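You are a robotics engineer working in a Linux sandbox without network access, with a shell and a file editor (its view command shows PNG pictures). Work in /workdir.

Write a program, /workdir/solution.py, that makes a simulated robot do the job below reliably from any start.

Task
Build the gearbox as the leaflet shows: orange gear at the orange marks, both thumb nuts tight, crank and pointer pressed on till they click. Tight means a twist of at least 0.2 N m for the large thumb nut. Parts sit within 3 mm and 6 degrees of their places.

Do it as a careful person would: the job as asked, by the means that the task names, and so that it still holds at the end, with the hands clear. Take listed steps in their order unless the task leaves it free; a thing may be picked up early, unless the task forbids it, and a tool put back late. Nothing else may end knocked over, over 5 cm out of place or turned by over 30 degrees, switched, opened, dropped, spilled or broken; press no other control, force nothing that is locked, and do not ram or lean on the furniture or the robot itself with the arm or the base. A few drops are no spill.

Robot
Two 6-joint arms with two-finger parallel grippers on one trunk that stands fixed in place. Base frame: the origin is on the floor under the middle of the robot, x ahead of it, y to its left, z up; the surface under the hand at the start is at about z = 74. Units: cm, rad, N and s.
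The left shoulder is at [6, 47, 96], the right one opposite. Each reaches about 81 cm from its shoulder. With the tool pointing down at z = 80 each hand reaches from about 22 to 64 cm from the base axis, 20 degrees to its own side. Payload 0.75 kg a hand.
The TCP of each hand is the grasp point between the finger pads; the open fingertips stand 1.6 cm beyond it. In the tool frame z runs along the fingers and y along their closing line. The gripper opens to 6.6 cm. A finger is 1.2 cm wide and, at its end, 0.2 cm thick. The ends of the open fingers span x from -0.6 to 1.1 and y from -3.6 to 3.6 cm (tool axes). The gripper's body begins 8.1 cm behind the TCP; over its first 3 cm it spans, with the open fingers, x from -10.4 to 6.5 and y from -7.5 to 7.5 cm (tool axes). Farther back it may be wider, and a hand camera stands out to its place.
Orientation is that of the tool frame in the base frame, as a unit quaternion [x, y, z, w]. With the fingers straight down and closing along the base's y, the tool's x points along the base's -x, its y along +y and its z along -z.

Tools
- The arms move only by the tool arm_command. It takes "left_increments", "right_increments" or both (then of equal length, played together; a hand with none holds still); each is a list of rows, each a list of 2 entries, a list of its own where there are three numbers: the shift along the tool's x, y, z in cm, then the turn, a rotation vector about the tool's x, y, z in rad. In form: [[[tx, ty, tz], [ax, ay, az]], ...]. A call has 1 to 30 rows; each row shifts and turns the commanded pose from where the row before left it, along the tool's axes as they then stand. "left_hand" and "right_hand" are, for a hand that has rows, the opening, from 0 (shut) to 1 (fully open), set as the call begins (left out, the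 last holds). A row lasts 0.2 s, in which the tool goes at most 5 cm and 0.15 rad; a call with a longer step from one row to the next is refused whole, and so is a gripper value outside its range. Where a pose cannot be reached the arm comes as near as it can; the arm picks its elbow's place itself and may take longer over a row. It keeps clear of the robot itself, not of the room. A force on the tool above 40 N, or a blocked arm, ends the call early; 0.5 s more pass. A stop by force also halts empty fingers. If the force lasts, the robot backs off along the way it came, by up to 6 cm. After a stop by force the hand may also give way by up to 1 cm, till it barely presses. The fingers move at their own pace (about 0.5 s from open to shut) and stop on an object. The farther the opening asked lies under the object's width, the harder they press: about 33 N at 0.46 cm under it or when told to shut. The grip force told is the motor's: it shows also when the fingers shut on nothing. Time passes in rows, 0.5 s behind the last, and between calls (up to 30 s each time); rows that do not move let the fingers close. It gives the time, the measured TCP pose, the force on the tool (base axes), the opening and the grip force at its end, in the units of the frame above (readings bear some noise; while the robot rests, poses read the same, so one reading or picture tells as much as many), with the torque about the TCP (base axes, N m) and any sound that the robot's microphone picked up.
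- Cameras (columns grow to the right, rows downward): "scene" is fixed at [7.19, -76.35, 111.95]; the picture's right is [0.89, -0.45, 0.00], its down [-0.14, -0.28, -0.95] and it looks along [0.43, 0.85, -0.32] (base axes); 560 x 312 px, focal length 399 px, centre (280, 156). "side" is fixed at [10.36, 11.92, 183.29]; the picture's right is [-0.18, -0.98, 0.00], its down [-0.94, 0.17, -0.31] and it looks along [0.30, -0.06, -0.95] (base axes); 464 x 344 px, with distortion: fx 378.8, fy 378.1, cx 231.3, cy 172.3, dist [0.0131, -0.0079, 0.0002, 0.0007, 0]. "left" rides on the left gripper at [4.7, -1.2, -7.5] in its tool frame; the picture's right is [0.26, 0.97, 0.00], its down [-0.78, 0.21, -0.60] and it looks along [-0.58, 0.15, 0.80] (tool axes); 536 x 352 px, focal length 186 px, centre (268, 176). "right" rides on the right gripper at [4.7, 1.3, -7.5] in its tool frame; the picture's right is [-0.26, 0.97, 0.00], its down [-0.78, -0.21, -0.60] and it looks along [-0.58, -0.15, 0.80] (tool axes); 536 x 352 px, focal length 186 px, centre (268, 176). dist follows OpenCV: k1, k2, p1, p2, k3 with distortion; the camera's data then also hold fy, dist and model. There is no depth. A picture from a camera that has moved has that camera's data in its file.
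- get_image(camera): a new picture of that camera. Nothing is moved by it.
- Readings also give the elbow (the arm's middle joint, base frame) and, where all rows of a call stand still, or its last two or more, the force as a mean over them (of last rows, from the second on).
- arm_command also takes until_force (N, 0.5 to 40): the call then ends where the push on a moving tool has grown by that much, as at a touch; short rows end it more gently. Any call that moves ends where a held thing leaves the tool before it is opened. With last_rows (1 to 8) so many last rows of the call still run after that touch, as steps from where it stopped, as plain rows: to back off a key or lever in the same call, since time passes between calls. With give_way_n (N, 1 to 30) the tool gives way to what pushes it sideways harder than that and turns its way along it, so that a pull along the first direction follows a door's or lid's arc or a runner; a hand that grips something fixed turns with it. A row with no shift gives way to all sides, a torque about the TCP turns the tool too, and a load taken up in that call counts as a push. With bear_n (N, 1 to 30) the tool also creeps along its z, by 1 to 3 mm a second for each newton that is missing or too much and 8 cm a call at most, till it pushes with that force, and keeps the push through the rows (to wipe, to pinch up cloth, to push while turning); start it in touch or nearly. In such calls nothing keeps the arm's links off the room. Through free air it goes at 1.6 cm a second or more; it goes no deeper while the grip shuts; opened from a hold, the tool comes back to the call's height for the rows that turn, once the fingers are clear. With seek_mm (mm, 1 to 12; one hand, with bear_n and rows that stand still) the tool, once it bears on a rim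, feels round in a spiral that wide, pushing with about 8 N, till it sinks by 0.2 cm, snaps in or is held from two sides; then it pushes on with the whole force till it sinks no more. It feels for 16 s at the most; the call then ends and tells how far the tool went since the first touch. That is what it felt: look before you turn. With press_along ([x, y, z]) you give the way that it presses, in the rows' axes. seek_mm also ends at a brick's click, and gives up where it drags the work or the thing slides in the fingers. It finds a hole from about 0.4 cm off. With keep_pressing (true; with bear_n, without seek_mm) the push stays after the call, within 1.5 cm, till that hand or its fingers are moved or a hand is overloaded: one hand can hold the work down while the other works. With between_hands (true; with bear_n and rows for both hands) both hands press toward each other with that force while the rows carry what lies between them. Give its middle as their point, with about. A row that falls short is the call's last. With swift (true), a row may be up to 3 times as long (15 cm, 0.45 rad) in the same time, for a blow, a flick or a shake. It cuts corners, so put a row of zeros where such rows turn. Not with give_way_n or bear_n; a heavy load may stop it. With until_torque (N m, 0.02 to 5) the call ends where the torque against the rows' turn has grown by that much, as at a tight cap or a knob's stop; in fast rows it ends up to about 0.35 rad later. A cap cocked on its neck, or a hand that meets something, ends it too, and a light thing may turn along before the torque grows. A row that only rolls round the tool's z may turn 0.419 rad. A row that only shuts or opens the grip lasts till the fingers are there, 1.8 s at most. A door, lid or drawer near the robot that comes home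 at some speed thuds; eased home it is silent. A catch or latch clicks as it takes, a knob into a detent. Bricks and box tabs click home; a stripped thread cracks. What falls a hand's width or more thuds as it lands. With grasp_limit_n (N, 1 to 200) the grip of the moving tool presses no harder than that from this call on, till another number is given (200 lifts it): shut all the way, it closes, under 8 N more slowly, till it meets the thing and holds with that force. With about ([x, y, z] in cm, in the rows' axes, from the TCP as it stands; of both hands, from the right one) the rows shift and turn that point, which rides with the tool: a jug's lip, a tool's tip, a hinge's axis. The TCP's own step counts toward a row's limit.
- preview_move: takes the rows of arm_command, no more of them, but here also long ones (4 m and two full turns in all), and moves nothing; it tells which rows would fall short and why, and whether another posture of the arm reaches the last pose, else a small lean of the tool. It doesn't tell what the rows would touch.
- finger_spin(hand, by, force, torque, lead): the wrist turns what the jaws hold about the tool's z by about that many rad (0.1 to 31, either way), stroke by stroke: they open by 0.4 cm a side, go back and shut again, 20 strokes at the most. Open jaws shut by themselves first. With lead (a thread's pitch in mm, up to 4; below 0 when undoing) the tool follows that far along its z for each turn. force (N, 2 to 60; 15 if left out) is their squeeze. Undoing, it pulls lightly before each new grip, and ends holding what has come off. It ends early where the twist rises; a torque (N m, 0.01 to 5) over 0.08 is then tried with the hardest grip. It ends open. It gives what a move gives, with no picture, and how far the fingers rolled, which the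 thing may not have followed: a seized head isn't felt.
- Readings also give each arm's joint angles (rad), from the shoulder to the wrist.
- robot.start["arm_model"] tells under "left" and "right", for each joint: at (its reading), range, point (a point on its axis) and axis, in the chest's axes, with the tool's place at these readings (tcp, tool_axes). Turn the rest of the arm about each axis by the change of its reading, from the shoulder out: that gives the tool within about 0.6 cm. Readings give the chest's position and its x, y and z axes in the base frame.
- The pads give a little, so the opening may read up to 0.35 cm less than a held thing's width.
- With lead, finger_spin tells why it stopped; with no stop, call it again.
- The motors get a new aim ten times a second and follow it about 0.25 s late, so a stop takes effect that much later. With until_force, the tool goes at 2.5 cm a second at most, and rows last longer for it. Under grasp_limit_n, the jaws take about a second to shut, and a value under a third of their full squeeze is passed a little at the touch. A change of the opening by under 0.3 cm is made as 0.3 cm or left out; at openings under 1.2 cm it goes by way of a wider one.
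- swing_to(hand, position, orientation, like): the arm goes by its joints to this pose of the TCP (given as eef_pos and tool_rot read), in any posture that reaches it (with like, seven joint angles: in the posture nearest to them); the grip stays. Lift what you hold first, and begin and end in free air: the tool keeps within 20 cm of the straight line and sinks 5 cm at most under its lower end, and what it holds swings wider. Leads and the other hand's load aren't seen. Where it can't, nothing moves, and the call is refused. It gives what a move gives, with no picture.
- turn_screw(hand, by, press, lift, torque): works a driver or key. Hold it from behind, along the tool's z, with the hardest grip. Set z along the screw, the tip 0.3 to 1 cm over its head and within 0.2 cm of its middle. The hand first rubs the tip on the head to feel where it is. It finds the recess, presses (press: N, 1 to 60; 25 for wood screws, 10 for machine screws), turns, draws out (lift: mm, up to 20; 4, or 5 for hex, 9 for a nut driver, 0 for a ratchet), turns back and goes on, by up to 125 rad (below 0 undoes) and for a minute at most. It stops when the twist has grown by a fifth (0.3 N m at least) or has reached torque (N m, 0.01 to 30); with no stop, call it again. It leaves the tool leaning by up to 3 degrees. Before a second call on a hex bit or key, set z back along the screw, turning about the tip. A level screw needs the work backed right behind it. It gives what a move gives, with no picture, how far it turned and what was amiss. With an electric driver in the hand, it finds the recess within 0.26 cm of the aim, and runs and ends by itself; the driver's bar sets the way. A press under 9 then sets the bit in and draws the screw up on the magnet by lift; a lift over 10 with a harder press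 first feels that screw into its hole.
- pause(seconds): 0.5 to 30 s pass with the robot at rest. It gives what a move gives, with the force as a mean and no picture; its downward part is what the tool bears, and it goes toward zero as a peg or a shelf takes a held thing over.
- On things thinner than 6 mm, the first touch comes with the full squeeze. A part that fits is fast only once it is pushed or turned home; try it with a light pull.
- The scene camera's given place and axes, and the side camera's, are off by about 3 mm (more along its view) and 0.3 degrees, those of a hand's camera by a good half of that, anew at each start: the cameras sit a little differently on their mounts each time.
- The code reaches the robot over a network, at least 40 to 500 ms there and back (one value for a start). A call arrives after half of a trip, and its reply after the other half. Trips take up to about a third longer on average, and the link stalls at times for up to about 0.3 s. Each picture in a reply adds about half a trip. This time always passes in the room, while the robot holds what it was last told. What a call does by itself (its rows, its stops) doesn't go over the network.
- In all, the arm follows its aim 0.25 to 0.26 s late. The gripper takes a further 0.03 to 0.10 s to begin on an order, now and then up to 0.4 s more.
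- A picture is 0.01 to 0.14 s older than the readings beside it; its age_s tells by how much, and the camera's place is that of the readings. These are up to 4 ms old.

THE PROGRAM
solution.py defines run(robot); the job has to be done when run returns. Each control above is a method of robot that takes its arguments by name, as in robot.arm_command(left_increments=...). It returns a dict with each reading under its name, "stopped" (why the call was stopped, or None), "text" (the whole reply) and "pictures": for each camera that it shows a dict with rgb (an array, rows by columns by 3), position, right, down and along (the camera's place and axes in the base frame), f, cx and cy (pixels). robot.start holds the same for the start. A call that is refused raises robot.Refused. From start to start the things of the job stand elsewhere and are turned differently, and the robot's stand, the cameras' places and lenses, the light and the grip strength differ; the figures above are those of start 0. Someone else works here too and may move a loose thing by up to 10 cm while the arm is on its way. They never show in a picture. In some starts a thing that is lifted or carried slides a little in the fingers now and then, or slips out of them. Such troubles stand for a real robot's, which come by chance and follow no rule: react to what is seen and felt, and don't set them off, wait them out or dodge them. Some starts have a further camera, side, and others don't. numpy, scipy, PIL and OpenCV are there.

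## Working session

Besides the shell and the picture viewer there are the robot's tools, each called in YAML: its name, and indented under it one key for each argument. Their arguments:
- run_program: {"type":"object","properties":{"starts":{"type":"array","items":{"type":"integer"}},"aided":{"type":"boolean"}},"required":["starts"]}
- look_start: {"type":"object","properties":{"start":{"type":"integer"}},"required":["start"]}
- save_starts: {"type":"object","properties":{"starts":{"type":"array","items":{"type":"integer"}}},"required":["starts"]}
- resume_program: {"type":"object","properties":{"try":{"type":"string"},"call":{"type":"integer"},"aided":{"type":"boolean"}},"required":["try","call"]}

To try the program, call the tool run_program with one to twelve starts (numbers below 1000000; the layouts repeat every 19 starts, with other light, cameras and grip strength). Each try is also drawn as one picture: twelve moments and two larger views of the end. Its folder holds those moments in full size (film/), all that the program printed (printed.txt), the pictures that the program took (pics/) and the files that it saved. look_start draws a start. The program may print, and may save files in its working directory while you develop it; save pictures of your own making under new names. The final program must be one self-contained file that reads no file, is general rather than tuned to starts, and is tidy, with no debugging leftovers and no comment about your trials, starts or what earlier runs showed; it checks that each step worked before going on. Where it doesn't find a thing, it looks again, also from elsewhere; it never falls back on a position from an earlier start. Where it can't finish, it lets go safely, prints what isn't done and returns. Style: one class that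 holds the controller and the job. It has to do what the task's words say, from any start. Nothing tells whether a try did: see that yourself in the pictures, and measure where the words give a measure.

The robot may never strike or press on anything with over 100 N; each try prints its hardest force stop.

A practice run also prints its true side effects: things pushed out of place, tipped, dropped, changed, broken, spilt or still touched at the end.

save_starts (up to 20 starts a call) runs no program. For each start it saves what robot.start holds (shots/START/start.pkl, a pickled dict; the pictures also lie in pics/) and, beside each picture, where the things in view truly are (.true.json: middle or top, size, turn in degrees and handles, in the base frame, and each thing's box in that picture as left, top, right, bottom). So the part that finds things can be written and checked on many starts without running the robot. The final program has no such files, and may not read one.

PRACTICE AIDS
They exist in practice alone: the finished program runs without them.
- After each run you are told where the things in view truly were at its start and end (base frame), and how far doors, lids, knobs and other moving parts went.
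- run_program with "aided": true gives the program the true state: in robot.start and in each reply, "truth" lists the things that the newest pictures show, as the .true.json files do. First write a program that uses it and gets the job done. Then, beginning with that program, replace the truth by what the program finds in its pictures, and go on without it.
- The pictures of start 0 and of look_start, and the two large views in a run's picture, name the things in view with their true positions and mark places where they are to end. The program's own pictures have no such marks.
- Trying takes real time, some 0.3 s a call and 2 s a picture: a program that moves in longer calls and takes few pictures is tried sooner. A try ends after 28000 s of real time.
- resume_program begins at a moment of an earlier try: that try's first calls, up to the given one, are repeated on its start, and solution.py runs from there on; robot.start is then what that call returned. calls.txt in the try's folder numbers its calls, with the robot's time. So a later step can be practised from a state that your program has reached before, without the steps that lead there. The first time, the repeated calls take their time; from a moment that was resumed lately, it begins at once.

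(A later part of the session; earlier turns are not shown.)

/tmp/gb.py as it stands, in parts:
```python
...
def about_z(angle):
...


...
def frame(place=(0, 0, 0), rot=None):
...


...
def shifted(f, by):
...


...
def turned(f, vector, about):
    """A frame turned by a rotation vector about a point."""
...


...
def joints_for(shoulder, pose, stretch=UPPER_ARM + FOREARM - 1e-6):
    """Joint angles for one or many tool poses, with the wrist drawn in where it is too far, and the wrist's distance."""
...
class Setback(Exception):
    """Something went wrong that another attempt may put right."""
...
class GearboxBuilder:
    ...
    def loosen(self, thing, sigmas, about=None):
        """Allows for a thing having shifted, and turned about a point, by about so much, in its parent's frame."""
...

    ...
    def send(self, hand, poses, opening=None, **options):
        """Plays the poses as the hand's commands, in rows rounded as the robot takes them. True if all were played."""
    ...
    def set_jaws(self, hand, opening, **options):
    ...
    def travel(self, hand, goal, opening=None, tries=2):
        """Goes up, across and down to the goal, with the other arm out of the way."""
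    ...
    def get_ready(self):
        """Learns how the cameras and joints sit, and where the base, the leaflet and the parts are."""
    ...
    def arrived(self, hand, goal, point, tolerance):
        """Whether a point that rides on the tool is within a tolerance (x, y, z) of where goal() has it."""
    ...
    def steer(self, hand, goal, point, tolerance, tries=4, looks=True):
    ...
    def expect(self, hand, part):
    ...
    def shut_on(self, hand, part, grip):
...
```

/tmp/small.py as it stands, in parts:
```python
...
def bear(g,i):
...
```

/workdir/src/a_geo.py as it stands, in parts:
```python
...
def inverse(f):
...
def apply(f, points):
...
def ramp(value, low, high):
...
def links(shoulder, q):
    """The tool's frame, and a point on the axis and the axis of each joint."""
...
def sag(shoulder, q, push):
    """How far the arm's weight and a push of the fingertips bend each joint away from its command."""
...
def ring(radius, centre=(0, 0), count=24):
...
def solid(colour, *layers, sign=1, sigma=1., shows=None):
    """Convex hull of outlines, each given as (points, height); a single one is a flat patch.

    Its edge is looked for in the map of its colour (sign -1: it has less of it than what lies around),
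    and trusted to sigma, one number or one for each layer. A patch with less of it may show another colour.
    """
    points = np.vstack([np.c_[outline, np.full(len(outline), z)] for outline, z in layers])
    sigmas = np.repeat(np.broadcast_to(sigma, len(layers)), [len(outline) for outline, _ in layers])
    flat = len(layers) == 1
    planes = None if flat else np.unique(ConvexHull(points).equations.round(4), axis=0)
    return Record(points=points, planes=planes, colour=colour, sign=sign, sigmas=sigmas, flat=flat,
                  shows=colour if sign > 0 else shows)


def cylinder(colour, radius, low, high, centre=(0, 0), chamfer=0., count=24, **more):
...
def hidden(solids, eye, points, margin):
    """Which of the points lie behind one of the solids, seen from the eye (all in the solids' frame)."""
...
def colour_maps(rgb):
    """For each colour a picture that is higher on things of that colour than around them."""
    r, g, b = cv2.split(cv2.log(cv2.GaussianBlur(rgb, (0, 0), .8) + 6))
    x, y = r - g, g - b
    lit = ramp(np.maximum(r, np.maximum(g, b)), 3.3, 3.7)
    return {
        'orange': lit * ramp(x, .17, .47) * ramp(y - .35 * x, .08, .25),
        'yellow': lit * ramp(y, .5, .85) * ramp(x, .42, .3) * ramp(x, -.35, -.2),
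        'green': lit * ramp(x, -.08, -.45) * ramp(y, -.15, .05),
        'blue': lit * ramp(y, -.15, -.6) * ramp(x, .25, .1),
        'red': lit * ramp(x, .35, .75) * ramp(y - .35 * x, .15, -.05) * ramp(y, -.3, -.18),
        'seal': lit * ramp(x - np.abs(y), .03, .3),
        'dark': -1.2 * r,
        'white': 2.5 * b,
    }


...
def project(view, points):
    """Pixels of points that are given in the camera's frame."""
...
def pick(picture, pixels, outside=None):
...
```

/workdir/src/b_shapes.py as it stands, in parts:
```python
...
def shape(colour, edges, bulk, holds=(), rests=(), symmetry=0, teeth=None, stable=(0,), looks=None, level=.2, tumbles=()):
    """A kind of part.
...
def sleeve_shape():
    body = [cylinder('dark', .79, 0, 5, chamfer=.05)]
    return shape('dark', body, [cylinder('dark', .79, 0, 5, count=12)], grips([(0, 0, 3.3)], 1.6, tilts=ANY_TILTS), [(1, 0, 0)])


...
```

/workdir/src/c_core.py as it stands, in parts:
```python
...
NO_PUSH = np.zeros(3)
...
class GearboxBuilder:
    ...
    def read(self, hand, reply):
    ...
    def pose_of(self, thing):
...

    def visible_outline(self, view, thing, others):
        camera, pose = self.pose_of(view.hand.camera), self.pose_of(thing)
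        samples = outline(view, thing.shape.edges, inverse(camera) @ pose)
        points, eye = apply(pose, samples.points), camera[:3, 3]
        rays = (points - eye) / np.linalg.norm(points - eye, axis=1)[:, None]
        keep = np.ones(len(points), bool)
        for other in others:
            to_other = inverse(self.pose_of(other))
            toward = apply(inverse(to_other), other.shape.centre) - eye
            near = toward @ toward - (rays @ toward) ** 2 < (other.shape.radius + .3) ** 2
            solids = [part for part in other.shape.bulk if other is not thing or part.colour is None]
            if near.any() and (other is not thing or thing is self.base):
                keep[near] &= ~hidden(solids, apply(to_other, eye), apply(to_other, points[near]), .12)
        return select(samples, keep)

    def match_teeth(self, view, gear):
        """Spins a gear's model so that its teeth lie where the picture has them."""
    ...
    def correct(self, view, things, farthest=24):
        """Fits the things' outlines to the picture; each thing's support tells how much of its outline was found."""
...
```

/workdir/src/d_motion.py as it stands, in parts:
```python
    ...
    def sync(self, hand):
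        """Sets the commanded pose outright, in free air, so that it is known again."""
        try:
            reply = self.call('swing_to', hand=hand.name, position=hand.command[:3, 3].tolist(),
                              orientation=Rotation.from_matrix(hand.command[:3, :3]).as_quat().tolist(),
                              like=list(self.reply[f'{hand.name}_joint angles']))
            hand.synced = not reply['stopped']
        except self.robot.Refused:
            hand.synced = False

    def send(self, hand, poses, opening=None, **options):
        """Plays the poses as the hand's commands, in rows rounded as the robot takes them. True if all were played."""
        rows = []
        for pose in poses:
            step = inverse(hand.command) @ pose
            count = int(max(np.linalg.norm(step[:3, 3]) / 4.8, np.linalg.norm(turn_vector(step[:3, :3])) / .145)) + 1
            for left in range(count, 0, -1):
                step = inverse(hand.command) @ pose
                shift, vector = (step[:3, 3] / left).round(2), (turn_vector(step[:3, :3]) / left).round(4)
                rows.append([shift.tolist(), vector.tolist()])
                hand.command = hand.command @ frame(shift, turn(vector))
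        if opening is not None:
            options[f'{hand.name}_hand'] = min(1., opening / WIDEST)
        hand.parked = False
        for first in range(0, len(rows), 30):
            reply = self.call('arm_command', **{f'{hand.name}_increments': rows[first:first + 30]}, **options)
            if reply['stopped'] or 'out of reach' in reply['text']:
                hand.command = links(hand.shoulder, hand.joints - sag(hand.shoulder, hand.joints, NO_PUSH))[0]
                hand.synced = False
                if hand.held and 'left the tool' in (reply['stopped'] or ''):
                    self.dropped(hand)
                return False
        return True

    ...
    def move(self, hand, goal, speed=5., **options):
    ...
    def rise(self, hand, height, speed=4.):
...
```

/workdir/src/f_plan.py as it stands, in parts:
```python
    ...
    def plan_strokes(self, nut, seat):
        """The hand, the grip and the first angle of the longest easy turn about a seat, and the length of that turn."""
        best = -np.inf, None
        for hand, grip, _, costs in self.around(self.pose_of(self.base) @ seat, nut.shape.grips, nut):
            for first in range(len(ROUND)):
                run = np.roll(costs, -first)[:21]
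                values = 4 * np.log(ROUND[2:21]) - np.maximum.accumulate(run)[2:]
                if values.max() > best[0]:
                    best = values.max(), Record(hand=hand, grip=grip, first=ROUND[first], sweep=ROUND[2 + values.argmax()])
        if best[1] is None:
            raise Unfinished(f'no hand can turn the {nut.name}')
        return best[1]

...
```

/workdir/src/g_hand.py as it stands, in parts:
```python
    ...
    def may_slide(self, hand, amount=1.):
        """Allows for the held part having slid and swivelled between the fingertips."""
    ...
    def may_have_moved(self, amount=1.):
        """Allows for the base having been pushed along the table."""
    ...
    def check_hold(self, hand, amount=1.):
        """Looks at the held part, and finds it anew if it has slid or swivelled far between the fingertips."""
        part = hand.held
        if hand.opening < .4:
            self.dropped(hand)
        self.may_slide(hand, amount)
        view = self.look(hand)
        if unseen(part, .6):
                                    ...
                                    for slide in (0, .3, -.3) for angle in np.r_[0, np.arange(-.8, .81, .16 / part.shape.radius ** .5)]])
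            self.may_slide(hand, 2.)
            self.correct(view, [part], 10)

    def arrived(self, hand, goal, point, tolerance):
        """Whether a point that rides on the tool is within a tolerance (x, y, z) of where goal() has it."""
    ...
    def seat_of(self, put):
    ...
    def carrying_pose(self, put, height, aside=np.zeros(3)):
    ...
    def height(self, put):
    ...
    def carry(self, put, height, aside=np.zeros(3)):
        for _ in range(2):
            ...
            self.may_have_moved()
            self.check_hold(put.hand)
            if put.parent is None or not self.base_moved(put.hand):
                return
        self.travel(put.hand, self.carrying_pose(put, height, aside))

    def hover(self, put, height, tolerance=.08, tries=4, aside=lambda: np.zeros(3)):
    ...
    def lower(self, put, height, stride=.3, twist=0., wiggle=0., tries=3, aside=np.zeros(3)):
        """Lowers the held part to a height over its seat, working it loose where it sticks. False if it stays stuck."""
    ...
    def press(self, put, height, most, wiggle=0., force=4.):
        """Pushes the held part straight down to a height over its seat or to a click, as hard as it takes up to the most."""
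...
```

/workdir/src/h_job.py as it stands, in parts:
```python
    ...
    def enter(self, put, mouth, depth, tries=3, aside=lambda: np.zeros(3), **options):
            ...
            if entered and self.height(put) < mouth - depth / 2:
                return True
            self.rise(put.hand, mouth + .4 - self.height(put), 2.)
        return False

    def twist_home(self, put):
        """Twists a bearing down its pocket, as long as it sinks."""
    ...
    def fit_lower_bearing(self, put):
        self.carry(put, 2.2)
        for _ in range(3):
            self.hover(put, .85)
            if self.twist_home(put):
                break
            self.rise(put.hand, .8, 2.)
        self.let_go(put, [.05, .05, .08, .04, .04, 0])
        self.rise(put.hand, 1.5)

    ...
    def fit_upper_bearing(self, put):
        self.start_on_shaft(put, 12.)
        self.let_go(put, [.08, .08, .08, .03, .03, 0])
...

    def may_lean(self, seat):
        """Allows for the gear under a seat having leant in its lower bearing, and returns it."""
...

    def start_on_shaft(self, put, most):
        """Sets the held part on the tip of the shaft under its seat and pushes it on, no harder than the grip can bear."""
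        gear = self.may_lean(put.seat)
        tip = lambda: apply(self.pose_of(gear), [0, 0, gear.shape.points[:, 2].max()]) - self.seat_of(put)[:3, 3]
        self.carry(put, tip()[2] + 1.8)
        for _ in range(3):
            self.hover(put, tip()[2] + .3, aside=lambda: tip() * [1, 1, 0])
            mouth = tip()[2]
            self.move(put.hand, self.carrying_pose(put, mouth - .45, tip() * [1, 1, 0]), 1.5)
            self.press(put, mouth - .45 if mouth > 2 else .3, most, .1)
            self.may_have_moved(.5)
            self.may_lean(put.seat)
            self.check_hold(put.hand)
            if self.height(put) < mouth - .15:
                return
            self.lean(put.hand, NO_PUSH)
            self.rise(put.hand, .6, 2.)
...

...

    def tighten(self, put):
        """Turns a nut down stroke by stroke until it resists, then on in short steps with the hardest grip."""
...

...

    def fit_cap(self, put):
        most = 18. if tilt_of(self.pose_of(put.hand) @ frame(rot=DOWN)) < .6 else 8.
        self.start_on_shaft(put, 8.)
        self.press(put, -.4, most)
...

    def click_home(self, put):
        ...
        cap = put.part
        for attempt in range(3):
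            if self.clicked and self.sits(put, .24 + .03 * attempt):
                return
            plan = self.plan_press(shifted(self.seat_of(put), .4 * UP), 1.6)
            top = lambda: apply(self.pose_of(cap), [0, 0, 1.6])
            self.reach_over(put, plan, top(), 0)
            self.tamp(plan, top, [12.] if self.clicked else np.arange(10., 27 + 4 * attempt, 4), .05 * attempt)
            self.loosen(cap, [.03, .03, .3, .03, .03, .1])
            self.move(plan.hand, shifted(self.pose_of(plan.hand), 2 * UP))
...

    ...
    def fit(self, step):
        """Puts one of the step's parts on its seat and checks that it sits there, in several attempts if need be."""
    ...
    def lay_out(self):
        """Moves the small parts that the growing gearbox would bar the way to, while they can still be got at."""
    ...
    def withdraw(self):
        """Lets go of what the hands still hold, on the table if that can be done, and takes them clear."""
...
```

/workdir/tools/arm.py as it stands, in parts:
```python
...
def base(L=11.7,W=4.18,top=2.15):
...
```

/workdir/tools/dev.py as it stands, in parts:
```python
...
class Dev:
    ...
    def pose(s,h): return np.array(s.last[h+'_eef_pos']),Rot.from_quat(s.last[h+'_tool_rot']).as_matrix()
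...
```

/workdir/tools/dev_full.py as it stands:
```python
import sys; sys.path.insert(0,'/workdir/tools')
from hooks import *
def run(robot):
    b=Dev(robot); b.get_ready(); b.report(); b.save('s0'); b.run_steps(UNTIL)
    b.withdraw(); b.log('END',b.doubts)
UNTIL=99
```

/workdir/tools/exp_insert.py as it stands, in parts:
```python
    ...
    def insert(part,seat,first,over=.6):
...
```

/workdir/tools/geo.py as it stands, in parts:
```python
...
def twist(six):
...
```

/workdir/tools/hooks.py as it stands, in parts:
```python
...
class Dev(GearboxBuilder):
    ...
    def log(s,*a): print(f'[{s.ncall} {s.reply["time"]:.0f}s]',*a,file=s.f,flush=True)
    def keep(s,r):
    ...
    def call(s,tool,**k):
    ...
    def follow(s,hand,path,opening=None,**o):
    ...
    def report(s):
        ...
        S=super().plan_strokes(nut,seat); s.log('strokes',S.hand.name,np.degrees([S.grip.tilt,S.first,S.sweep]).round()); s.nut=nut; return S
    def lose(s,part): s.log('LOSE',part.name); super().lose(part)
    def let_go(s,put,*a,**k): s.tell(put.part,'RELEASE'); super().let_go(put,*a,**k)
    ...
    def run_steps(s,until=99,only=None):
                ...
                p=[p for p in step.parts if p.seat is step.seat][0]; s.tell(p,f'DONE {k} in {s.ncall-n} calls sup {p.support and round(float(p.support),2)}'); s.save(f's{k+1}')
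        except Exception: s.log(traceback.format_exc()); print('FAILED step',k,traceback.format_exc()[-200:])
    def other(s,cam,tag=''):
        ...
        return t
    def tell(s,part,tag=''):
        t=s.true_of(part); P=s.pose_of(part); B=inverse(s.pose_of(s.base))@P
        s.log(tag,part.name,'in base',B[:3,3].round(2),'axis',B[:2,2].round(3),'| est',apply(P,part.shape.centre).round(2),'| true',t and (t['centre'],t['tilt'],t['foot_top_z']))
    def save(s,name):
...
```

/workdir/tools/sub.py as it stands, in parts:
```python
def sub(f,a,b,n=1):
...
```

View /workdir/view/a.png

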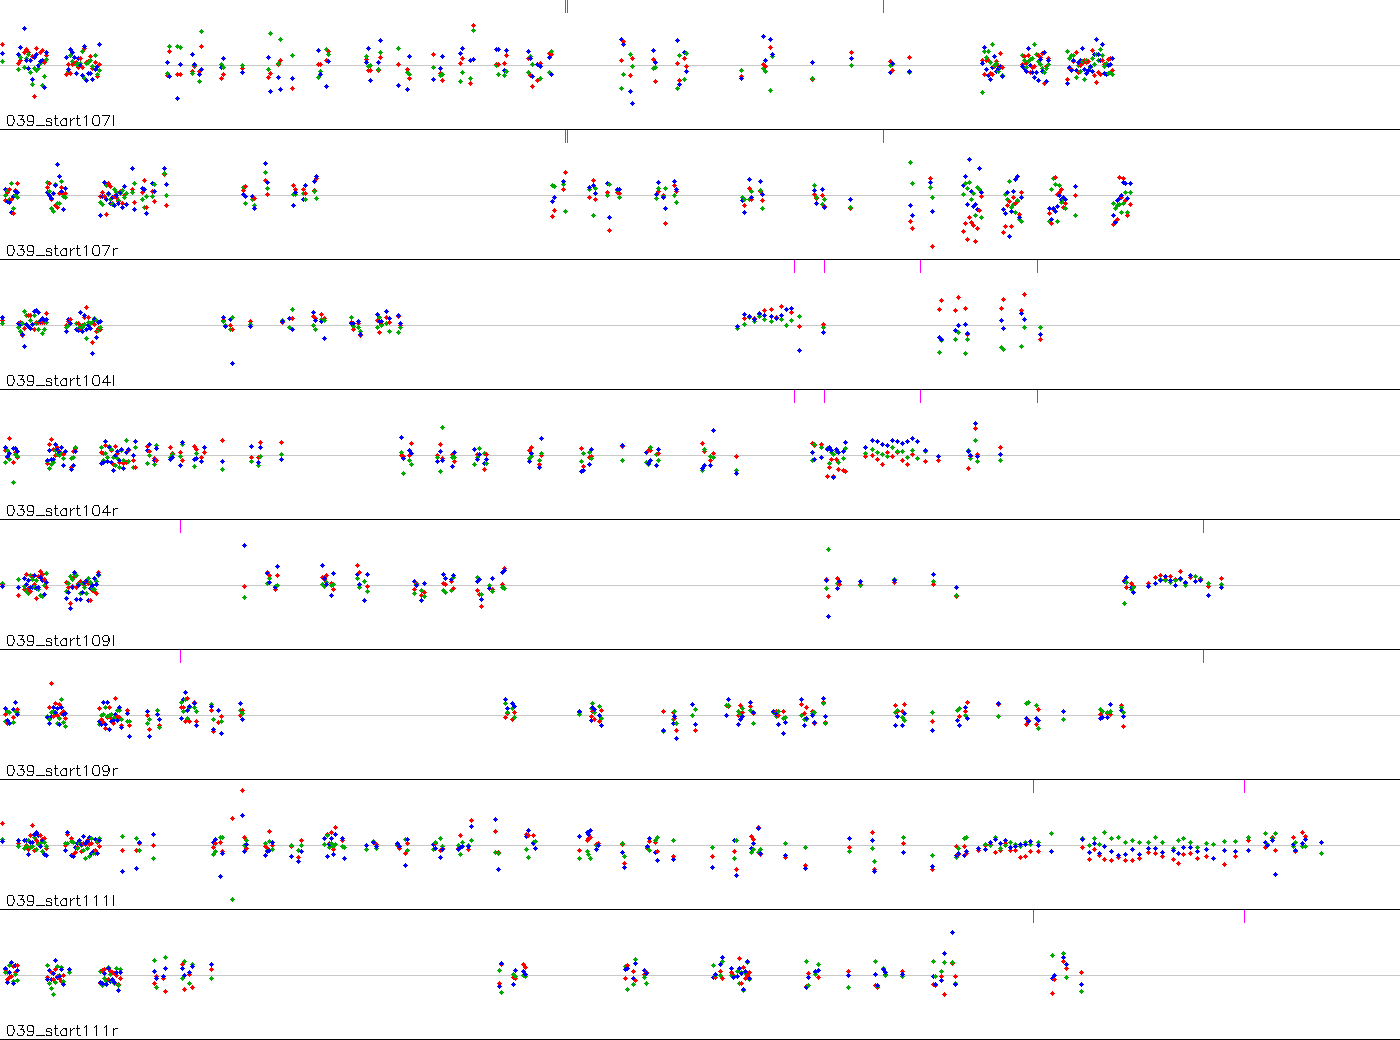

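```bash
cd /workdir/tools; cp -r ../src ../src_bak_1400; cat sub.py; cat off.py | head -40; python - <<'E'
from sub import sub
sub('c_core.py',"""                hand.command = links(hand.shoulder, hand.joints - sag(hand.shoulder, hand.joints, NO_PUSH))[0]
                hand.synced = False
""","""                for either in self.hands:
                    either.command = links(either.shoulder, either.joints - sag(either.shoulder, either.joints, NO_PUSH))[0]
                    either.synced = False
""") if 'hand.synced = False\n                if hand.held' in open('../src/c_core.py').read() else sub('d_motion.py',"""                hand.command = links(hand.shoulder, hand.joints - sag(hand.shoulder, hand.joints, NO_PUSH))[0]
                hand.synced = False
""","""                for either in self.hands:
                    either.command = links(either.shoulder, either.joints - sag(either.shoulder, either.joints, NO_PUSH))[0]
                    either.synced = False
""")
sub('d_motion.py','''"""Plays the poses as the hand's commands, in rows rounded as the robot takes them. True if all were played."""''',
'''"""Plays the poses as the hand's commands, in rows rounded as the robot takes them.

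        True if all were played. After a stop the commanded poses of both hands are no longer known exactly.
        """''')
# grey map
sub('a_geo.py',"""        'dark': -1.2 * r,
""","""        'dark': -1.2 * r,
        'grey': -1.2 * r + .6 * ramp(r - b, .4, .15),
""")
sub('a_geo.py',"shows=colour if sign > 0 else shows)","shows=shows or (colour if sign > 0 else None))")
sub('a_geo.py',"and trusted to sigma, one number or one for each layer. A patch with less of it may show another colour.","and trusted to sigma, one number or one for each layer. It may show another colour than that.")
sub('b_shapes.py',"body = [cylinder('dark', .79, 0, 5, chamfer=.05)]","body = [cylinder('grey', .79, 0, 5, chamfer=.05, shows='dark')]")
sub('c_core.py',"""                keep[near] &= ~hidden(solids, apply(to_other, eye), apply(to_other, points[near]), .12)
""","""                keep[near] &= ~hidden(solids, apply(to_other, eye), apply(to_other, points[near]), .12)
            if other is self.base and thing is not self.base:
                keep &= ~(np.isin(samples.colours, ('dark', 'grey')) & hidden(solids[:1], apply(to_other, eye), apply(to_other, points + 40 * rays), .3))
""")
sub('c_core.py',"""    def visible_outline(self, view, thing, others):
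""","""    def visible_outline(self, view, thing, others):
        \"\"\"A thing's outline, but for what other parts hide and what is dark before the dark base.\"\"\"
""")
sub('h_job.py',"""        for _ in range(3):
            self.hover(put, .85)
            if self.twist_home(put):
                break
            self.rise(put.hand, .8, 2.)
""","""        for attempt in range(3):
            if attempt:
                self.rise(put.hand, .8, 2.)
            self.hover(put, .85)
            self.twist_home(put)
            if self.height(put) < (.36 if attempt else .22):
                break
""")
sub('h_job.py',"""        self.check_hold(put.hand)
        return self.height(put) < .22
""","""        self.check_hold(put.hand)
""")
sub('g_hand.py',"""            self.may_slide(hand, 2.)
            self.correct(view, [part], 10)
""","""            self.may_slide(hand, 2.)
            self.correct(view, [part], 10)
        return view
""")
sub('hooks.py' if 0 else 'h_job.py',"""    def start_on_shaft(self, put, most):
        \"\"\"Sets the held part on the tip of the shaft under its seat and pushes it on, no harder than the grip can bear.\"\"\"
        gear = self.may_lean(put.seat)
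        tip = lambda: apply(self.pose_of(gear), [0, 0, gear.shape.points[:, 2].max()]) - self.seat_of(put)[:3, 3]
        self.carry(put, tip()[2] + 1.8)
        for _ in range(3):
            self.hover(put, tip()[2] + .3, aside=lambda: tip() * [1, 1, 0])
            mouth = tip()[2]
            self.move(put.hand, self.carrying_pose(put, mouth - .45, tip() * [1, 1, 0]), 1.5)
            self.press(put, mouth - .45 if mouth > 2 else .3, most, .1)
            self.may_have_moved(.5)
            self.may_lean(put.seat)
            self.check_hold(put.hand)
            if self.height(put) < mouth - .15:
                return
""","""    def shows_in_bore(self, view, bearing, gear):
        \"\"\"Whether a picture has the colour of a gear's shaft in a bearing's bore.\"\"\"
        spots = np.c_[np.vstack([ring(.15), ring(.3)]), np.full(48, .7)]
        pixels = project(view, apply(inverse(view.camera) @ self.pose_of(bearing), spots))
        return np.mean(pick(view.maps[gear.shape.colour], pixels[None]) > .2) > .4

    def start_on_shaft(self, put, tight):
        \"\"\"Sets the held part on the tip of the shaft under its seat and slips it on, or pushes it on if it is a tight fit.\"\"\"
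        gear = self.may_lean(put.seat)
        tip = lambda: apply(self.pose_of(gear), [0, 0, gear.shape.points[:, 2].max()]) - self.seat_of(put)[:3, 3]
        self.carry(put, tip()[2] + 1.8)
        for _ in range(4):
            self.hover(put, tip()[2] + .3, aside=lambda: tip() * [1, 1, 0])
            mouth, aside = tip()[2], tip() * [1, 1, 0]
            if tight:
                self.move(put.hand, self.carrying_pose(put, mouth - .45, aside), 1.5)
                self.press(put, mouth - .45 if mouth > 2 else .3, 12., .1)
            else:
                self.lower(put, mouth - .6, .22, wiggle=.08, aside=aside)
            self.may_have_moved(.5)
            self.may_lean(put.seat)
            view = self.check_hold(put.hand)
            if self.height(put) < mouth - (.2 if not tight else .12 if self.shows_in_bore(view, put.part, gear) else .3):
                return
""")
sub('h_job.py',"self.start_on_shaft(put, 12.)","self.start_on_shaft(put, tight=True)")
sub('h_job.py',"self.start_on_shaft(put, 8.)","self.start_on_shaft(put, tight=False)")
s=open('hooks.py').read()
s=s.replace("""    def tell(s,part,tag=''):
""","""    def shows_in_bore(s,view,b,g): r=super().shows_in_bore(view,b,g); s.log('BORE',r); return r
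    def tell(s,part,tag=''):
        if part.pose is None: return
""")
open('hooks.py','w').write(s)
E
```

```text
def sub(f,a,b,n=1):
    f='/workdir/src/'+f if '/' not in f else f
    s=open(f).read(); assert s.count(a)>=1,(f,a); assert n==0 or s.count(a)==1,('many',f,a); open(f,'w').write(s.replace(a,b))
import sys,time,pickle,glob; sys.path.insert(0,'/workdir/tools')
import build; gb=build.module(); from gb import *
from sheet import sheet
import dev
np.set_printoptions(precision=3,suppress=True,linewidth=200)
def tpose(t,shape):
    z=t['foot_top_z'][0]; return frame([*t['centre'][:2],z],about_z(np.radians(t['yaw'])))
def groups(b): return {'gearbox base':[b.base],'red-sealed bearing':b.bearings,'pillar sleeve':b.sleeves,'bearing bridge':[b.bridge],'large thumb nut':b.nuts,'hand crank':[b.crank],'pointer cap':[b.pointer],**{g.name+' shaft':[g] for g in b.gears}}
def from_truth(b,T,sig=(.3,.3,.05,.005,.005,.03)):
    for name,L in groups(b).items():
        for th,t in zip(L,[t for t in T if t['name']==name]):
            if t['tilt']<5: b.assume(th,tpose(t,th.shape),sig if th is not b.base else (.05,.05,.01,.001,.001,.006))
def overlay(b,view,things=None,scale=2,crop=None):
    im=cv2.resize((255*np.clip(view.rgb[...,::-1]/255,0,1)**.8).astype(np.uint8),None,fx=scale,fy=scale,interpolation=cv2.INTER_CUBIC)
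    seen=b.in_view(view); tc=inverse(b.pose_of(view.hand.camera))
    for t in things or seen:
        s=b.visible_outline(view,t,seen)
        if not len(s.points): continue
        px=project(view,apply(tc@b.pose_of(t),s.points)); col=(255,255,0) if t.support is None else (0,255,0) if t.support>.6 else (0,0,255)
        if 'green' in t.name and col[0]==col[2]==0: col=(255,0,255)
        for p in px: cv2.circle(im,tuple(np.round((p+.5)*scale*8-4).astype(int)),5,col,-1,cv2.LINE_AA,3)
    return im if crop is None else im[crop[1]*scale:crop[3]*scale,crop[0]*scale:crop[2]*scale]
class Fake:
    def __init__(s,start): s.start=start
    def get_image(s,camera): return {'pictures':{camera:s.pic}}
```

```bash
cd /workdir/tools; python - <<'E'
s=open('../src/h_job.py').read()
a=s.index("    def tighten(self, put):"); b=s.index("    def fit_cap(self, put):")
new='''    def on_nut(self, put, plan, angle, height=.15):
        """The tool pose on a nut, so far into a stroke."""
        middle = np.r_[put.part.pose[:2, 3], put.seat[2, 3] + height - THREAD * angle]
        return self.pose_of(self.base) @ frame(middle, about_z(-plan.first - angle)) @ plan.grip.frame

    def stroke(self, put, plan, start, end, step, **options):
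        poses = [self.on_nut(put, plan, angle) for angle in np.linspace(start, end, int(abs(end - start) / step) + 2)[1:]]
        return self.follow(plan.hand, joints_for(plan.hand.shoulder, np.array(poses), STRETCH + .6)[0], **options)

    def grip_nut(self, put, plan, afresh):
        hand, goal = plan.hand, lambda: self.on_nut(put, plan, 0)
        if afresh or not hand.synced:
            self.travel(hand, self.on_nut(put, plan, 0, 2.5), plan.opening)
        self.may_have_moved(.5)
        self.loosen(put.part, [.02, .02, .08, 0, 0, 0])
        self.expect(hand, put.part)
        if not self.arrived(hand, goal, FINGERTIP, [.2, .2, .2]):
            self.steer(hand, goal, FINGERTIP, [.2, .2, .2], 3)
        self.shut_on(hand, put.part, plan.grip)

    def wrench(self, put, plan):
        """Turns a nut on in short steps and lets go. Returns the twist it bore: what was felt beyond an empty step's friction."""
        hand, twists = plan.hand, []
        for number in range(9):
            if number == 7:
                self.set_jaws(hand, plan.opening)
            self.stroke(put, plan, .08 * number, .08 * (number + 1), .04, push=-3 * UP * (number < 7))
            arm = (self.pose_of(hand) - self.pose_of(put.part))[:3, 3] / 100
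            twists.append(hand.twist + np.cross(arm, hand.force)[2])
        return sorted(twists[:7])[-2] - np.mean(twists[7:])

    def tighten(self, put):
        """Turns a nut down stroke by stroke until it resists, then on with the hardest grip until it has borne the twist."""
        nut, borne = put.part, []
        plan = self.plan_strokes(nut, frame(put.seat[:3, 3]))
        put.hand = hand = plan.hand
        for number in range(int(70 / plan.sweep)):
            self.grip_nut(put, plan, number == 0 or not hand.synced)
            free = self.stroke(put, plan, 0, plan.sweep, .135, push=-1.5 * UP, until_torque=.15)
            self.set_jaws(hand, plan.opening)
            if free:
                nut.pose = shifted(nut.pose, -UP * min(THREAD * plan.sweep, max(0, self.height(put))))
                self.stroke(put, plan, plan.sweep, 0, .14)
                continue
            self.grip_nut(put, plan, True)
            borne.append(self.wrench(put, plan))
            if borne[-1] > TIGHT + .03 or len(borne) > 2 and min(borne[-3:]) > TIGHT / 2:
                self.doubts += [f'a thumb nut bore only {max(borne):.2f} N m'] * bool(max(borne) < TIGHT)
                self.rise(hand, 3.)
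                self.expect(hand, nut)
                return
            self.stroke(put, plan, .72, 0, .14)
        raise Setback('the thumb nut did not get tight')

'''
s=s[:a]+new+s[b:]
s=s.replace("self.grip_nut(put, plan, number == 0 or not hand.synced)","self.grip_nut(put, plan, afresh=number == 0)").replace("self.grip_nut(put, plan, True)","self.grip_nut(put, plan, afresh=True)")
open('../src/h_job.py','w').write(s)
from sub import sub
sub('f_plan.py',"Record(hand=hand, grip=grip, first=ROUND[first], sweep=ROUND[2 + values.argmax()])","Record(hand=hand, grip=grip, opening=grip.width + 1.1, first=ROUND[first], sweep=ROUND[5 + values.argmax()])")
sub('f_plan.py',"values = 4 * np.log(ROUND[2:21]) - np.maximum.accumulate(run)[2:]","values = 4 * np.log(ROUND[5:21]) - np.maximum.accumulate(run)[5:]")
s=open('hooks.py').read()
s=s.replace("""    def lose(s,part):""","""    def wrench(s,put,plan): r=super().wrench(put,plan); s.log('WRENCH',round(r,3)); return r
    def nut_test(s):
        nut=s.nuts[0]; put=Record(part=nut,parent=s.base,seat=nut.seat); plan=s.plan_strokes(nut,frame(nut.seat[:3,3])); put.hand=h=plan.hand
        def say(tag): s.log('NUT',tag,'twist',s.reply[h.name+'_torque'],'F',h.force.round(1),'q',s.reply[h.name+'_joint angles'],'open',h.opening,'grip',s.reply[h.name+'_grasp_force'])
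        s.grip_nut(put,plan,True)
        for k in range(4): s.stroke(put,plan,.08*k,.08*k+.08,.04,push=-3*UP); say('fwd')
        for k in range(16): s.send(h,[turned(h.command,.004*UP,s.pose_of(nut)[:3,3])]); say('back')
        for t in (.2,.25,.3,.35,.45):
            s.set_jaws(h,plan.opening); s.grip_nut(put,plan,True); r=s.stroke(put,plan,0,.7,.04,push=-3*UP,until_torque=t); say(f'until {t} free {r}')
        s.set_jaws(h,plan.opening); s.grip_nut(put,plan,True)
        if plan.grip.tilt<.2:
            s.call('finger_spin',hand=h.name,by=.8,force=60,torque=.5); s.log('NUT spin',repr(s.reply['text'][:900])); h.synced=False
            h.command=links(h.shoulder,h.joints-sag(h.shoulder,h.joints,NO_PUSH))[0]
        s.set_jaws(h,plan.opening); s.rise(h,3.)
    def lose(s,part):""")
s=s.replace("""        except Exception: s.log(traceback.format_exc()); print('FAILED step',k,traceback.format_exc()[-200:])""","""            return True
        except Exception: s.log(traceback.format_exc()); print('FAILED step',k,traceback.format_exc()[-200:])""")
open('hooks.py','w').write(s)
open('dev_full.py','w').write('''import sys; sys.path.insert(0,'/workdir/tools')
from hooks import *
def run(robot):
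    b=Dev(robot); b.get_ready(); b.report(); b.save('s00'); b.lay_out(); b.save('s0'); ok=b.run_steps(UNTIL)
    if ok and NUT:
        try: b.nut_test()
        except Exception as e: b.log('NUT failed',repr(e))
    b.withdraw(); b.log('END',b.doubts)
UNTIL=99
NUT=True
''')
E
python -c "
from hooks import *
print('ok')"; cat t_insp.py; cat insp.py | head -30
```

```text
ok
from insp import *
import collections
pat=sys.argv[1]; names=sys.argv[2].split(',')
for f in files(pat):
    d=pickle.load(open(f,'rb'))
    if not any(d['name'].startswith(n) for n in names): continue
    d,b,V=loadi(f); kind=d['kind']; before=b.missing(kind); t0=time.time()
    for n in range(2,len(V)+1):
        h=V[n-1].hand; h.joints=V[n-1].joints; h.error=d['hands'][h.name]
        F=b.recognise(V[:n],kind,.4)
        if b.adopt(V[:n],kind,d['place']): break
    got=[p for p in before if p.pose is not None]
    T=[t for t in d['truth'] if groups(b).get(t['name'],[None])[0] is not None and groups(b)[t['name']][0].shape is kind]
    def e(p):
        c=apply(p.pose,kind.centre)
        if not T: return str(c.round(1))
        x=min((c-t['centre'] for t in T),key=np.linalg.norm); return f'd{np.linalg.norm(x[:2]):.1f} z{x[2]:+.2f}'
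    print(f.split('/')[-3][-2:],d['name'],d['place'][:2].round(),n,[f'{e(p)} t{np.degrees(tilt_of(p.pose)):.0f} v{p.found.value:.2f}{"" if p.found.rests else "F"} s{p.support or 0:.2f}' for p in got[:3]] or ['-',[(round(float(o.value),2),o.views) for o in F[:2]]],f'{time.time()-t0:.0f}s'*(time.time()-t0>3))
from hooks import *
def loadi(f):
    d=pickle.load(open(f,'rb')); b=GearboxBuilder.__new__(GearboxBuilder); b.__dict__.update(pickle.loads(d['state']))
    fresh={'sleeve':sleeve_shape(),'crank':crank_shape(),'pointer':pointer_shape(),'thumb nut':nut_shape(),'bearing':bearing_shape(),'bridge':bridge_shape()}
    for c,*m in (('orange', 10, 1.68, 9.3, False), ('blue', 22, 1.74, 7.7, True),('yellow', 22, 2.74, 7.7, True), ('green', 22, 3.74, 9.3, False)): fresh[c+' gear']=gear_shape(c,*m)
    for p in b.parts:
        if p.name in fresh: p.shape=fresh[p.name]
    V=[unpack(b,v) for v in d['views']]; [setattr(v,'bores',b.bores(v)) for v in V]; d['kind']=fresh.get(d.get('name')); return d,b,V
def tile(b,v,kind,place,pose=None,size=170,span=2.6):
    c=apply(inverse(v.camera),place); px=project(v,c[None])[0]
    w=max(span*max(kind.radius,2.2)*v.f/c[2],30); M=np.c_[np.eye(2)*size/w,size/2-px*size/w]
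    im=cv2.warpAffine((255*np.clip(v.rgb[...,::-1]/255,0,1)**.8).astype(np.uint8),M,(size,size))
    ms=v.masks[kind.colour]; m=cv2.warpAffine((sum(x.astype(np.uint8) for x in ms)*(240//len(ms))).astype(np.uint8),M,(size,size),flags=0)
    dr=np.zeros_like(m) if pose is None else cv2.warpAffine((paint(v,kind.looks,inverse(v.camera)@pose,v.free.shape)==COLOURS.index(kind.colour)).astype(np.uint8)*255,M,(size,size),flags=0)
    u=cv2.warpAffine((~v.usable).astype(np.uint8)*150,M,(size,size),flags=0)
    return np.hstack([im,np.dstack([u,m,dr])])
def files(pattern='02[78]*'): return sorted(glob.glob(f'/workdir/runs/{pattern}/insp/*.pkl'))
def find(start,name,xy):
    for f in files(f'0*_start{start}'):
        d=pickle.load(open(f,'rb'))
        if d['name'].startswith(name) and np.linalg.norm(d['place'][:2]-xy)<1.5: return f
if __name__=='__main__':
    rows=[]
    for a in sys.argv[1:]:
        s,name,x,y=a.split(','); d,b,V=loadi(find(s,name,np.array([float(x),float(y)]))); kind=d['kind']
        F=b.recognise(V,kind,.4); near=[f for f in F if np.linalg.norm((f.centre-d['place'])[:2])<4]
        print(a,[(f.centre.round(1),round(f.value,2),f.views,round(np.degrees(tilt_of(f.pose))),f.rests) for f in near],[len(v.blobs) for v in V],[(t['centre'],t['tilt']) for t in d['truth'] if np.linalg.norm(np.subtract(t['centre'],d['place'])[:2])<3.5])
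        if near: print('   votes',[[(round(x[0],2),x[1]) for x in b.votes(kind,near[0].pose,[v],.4)] for v in V])
        T=[tile(b,v,kind,d['place'],near[0].pose if near else None) for v in V]; T+=[np.zeros_like(T[0])]*(3-len(T)); rows.append(np.hstack(T))
    cv2.imwrite('/workdir/view/a.png',np.vstack(rows))
```

```bash
cd /workdir/tools; python - <<'E'
from sub import sub
sub('a_geo.py',"'grey': -1.2 * r + .6","'slate': -1.2 * r + .6")
sub('b_shapes.py',"cylinder('grey', .79","cylinder('slate', .79")
sub('c_core.py',"('dark', 'grey')","('dark', 'slate')")
E
time python t_insp.py '03[89]*' sleeve 2>&1 | cut -c1-120 | head -70; cat t_bore.py | head -20
```

```text
04 sleeve [52. 42.] 2 ['d0.1 z+0.03 t0 v1.55 s1.00'] 
04 sleeve [51. 28.] 2 ['d0.2 z-0.25 t1 v1.49 s0.97'] 
05 sleeve [54. 15.] 2 ['d0.4 z+0.09 t0 v1.59 s1.00'] 
05 sleeve [34. 19.] 2 ['d0.4 z-0.01 t1 v1.32 s1.00'] 
06 sleeve [40. 20.] 2 ['d0.2 z+0.04 t0 v1.64 s1.00', 'd0.2 z+0.03 t0 v1.37 s1.00'] 
07 sleeve [36. 10.] 2 ['d0.3 z-0.03 t0 v1.68 s1.00'] 
07 sleeve [51. 53.] 2 ['d0.4 z+0.07 t0 v1.70 s1.00'] 
08 sleeve [22. 22.] 2 ['d0.4 z-0.02 t1 v1.51 s1.00', 'd0.4 z-0.06 t2 v1.12 s0.88'] 
08 sleeve [22. 22.] 2 ['d0.3 z+0.02 t1 v1.61 s1.00'] 
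08 sleeve [22. 22.] 2 ['d0.3 z+0.04 t1 v1.66 s0.96'] 
08 sleeve [22. 22.] 2 ['d0.3 z+0.05 t1 v1.54 s0.96'] 
08 sleeve [22. 22.] 2 ['d0.4 z+0.06 t1 v1.37 s0.88'] 
08 sleeve [22. 22.] 2 ['d0.4 z+0.04 t1 v1.50 s0.96'] 
09 sleeve [57. 40.] 2 ['d0.1 z-0.02 t0 v1.65 s1.00'] 
09 sleeve [29.  2.] 2 ['d0.2 z-0.04 t0 v1.64 s1.00'] 
10 sleeve [35.  9.] 2 ['d0.5 z-0.02 t0 v1.55 s1.00'] 
10 sleeve [41. 43.] 2 ['d0.8 z-0.14 t0 v0.97 s0.74'] 
11 sleeve [51. 31.] 2 ['d0.1 z-0.37 t1 v1.11 s0.77'] 
11 sleeve [35. 39.] 2 ['d0.3 z+0.04 t0 v1.71 s1.00'] 
12 sleeve [46. 43.] 2 ['d0.2 z-0.35 t1 v0.94 s0.74', 'd0.3 z-0.39 t2 v0.71 s0.79'] 5s
13 sleeve [60. 49.] 2 ['d0.3 z+0.15 t0 v1.73 s1.00'] 
13 sleeve [53. 22.] 2 ['d0.4 z-0.10 t2 v1.23 s0.81'] 
14 sleeve [48. 36.] 2 ['d0.3 z-0.39 t2 v1.17 s0.80'] 5s
14 sleeve [25. 47.] 2 ['d0.2 z-0.05 t2 v1.69 s0.95'] 
15 sleeve [36.  9.] 2 ['d0.2 z-0.14 t0 v1.54 s1.00'] 
15 sleeve [29. 25.] 2 ['d0.1 z+0.12 t0 v1.83 s1.00'] 
from insp import *
for r in sorted(glob.glob('/workdir/runs/02[78]*')):
    d,b,V=loadi(r+'/survey.pkl'); T=np.array([t['centre'] for t in d['truth'] if 'sleeve' in t['name']]); t0=time.time()
    e=pickle.load(open(r+'/s0.pkl','rb'))
    for p,q in zip(b.parts,e['parts']):
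        if p.name!='sleeve' and p is not b.base: p.pose=q.pose
    F=b.standing(V,b.sleeves[0].shape,.7)
    print(r[-2:],f'{time.time()-t0:.1f}s',' '.join(('*' if np.linalg.norm((T-f.centre)[:,:2],axis=1).min()<1.8 else str(f.centre[:2].round().astype(int)))+f'{f.value:.1f}' for f in F[:6]))
    out=[]
    for f in sorted(glob.glob(r+'/insp/*.pkl')):
        if pickle.load(open(f,'rb'))['name']!='sleeve': continue
        d,b,V=loadi(f)
        for o in b.standing(V[:2],d['kind'],.35)[:3]:
            k=np.linalg.norm((T-o.centre)[:,:2],axis=1).argmin(); good=np.linalg.norm((T[k]-o.centre)[:2])<1.6
            if o.value>.4: out.append((f'*z{(o.centre-T[k])[2]:+.2f}' if good else str(o.centre.round().astype(int)))+f':{o.value:.1f}/{o.views}')
    print('      ',' '.join(out))
real	0m53.713s
user	0m55.751s
sys	0m0.371s
```

```bash
cd /workdir; sed -i "s/b.log('END',b.doubts)/b.log('END',b.doubts,'cpu',round(time.process_time()))/" tools/dev_full.py; cp tools/dev_full.py solution.py
```

```text
(no output)
```

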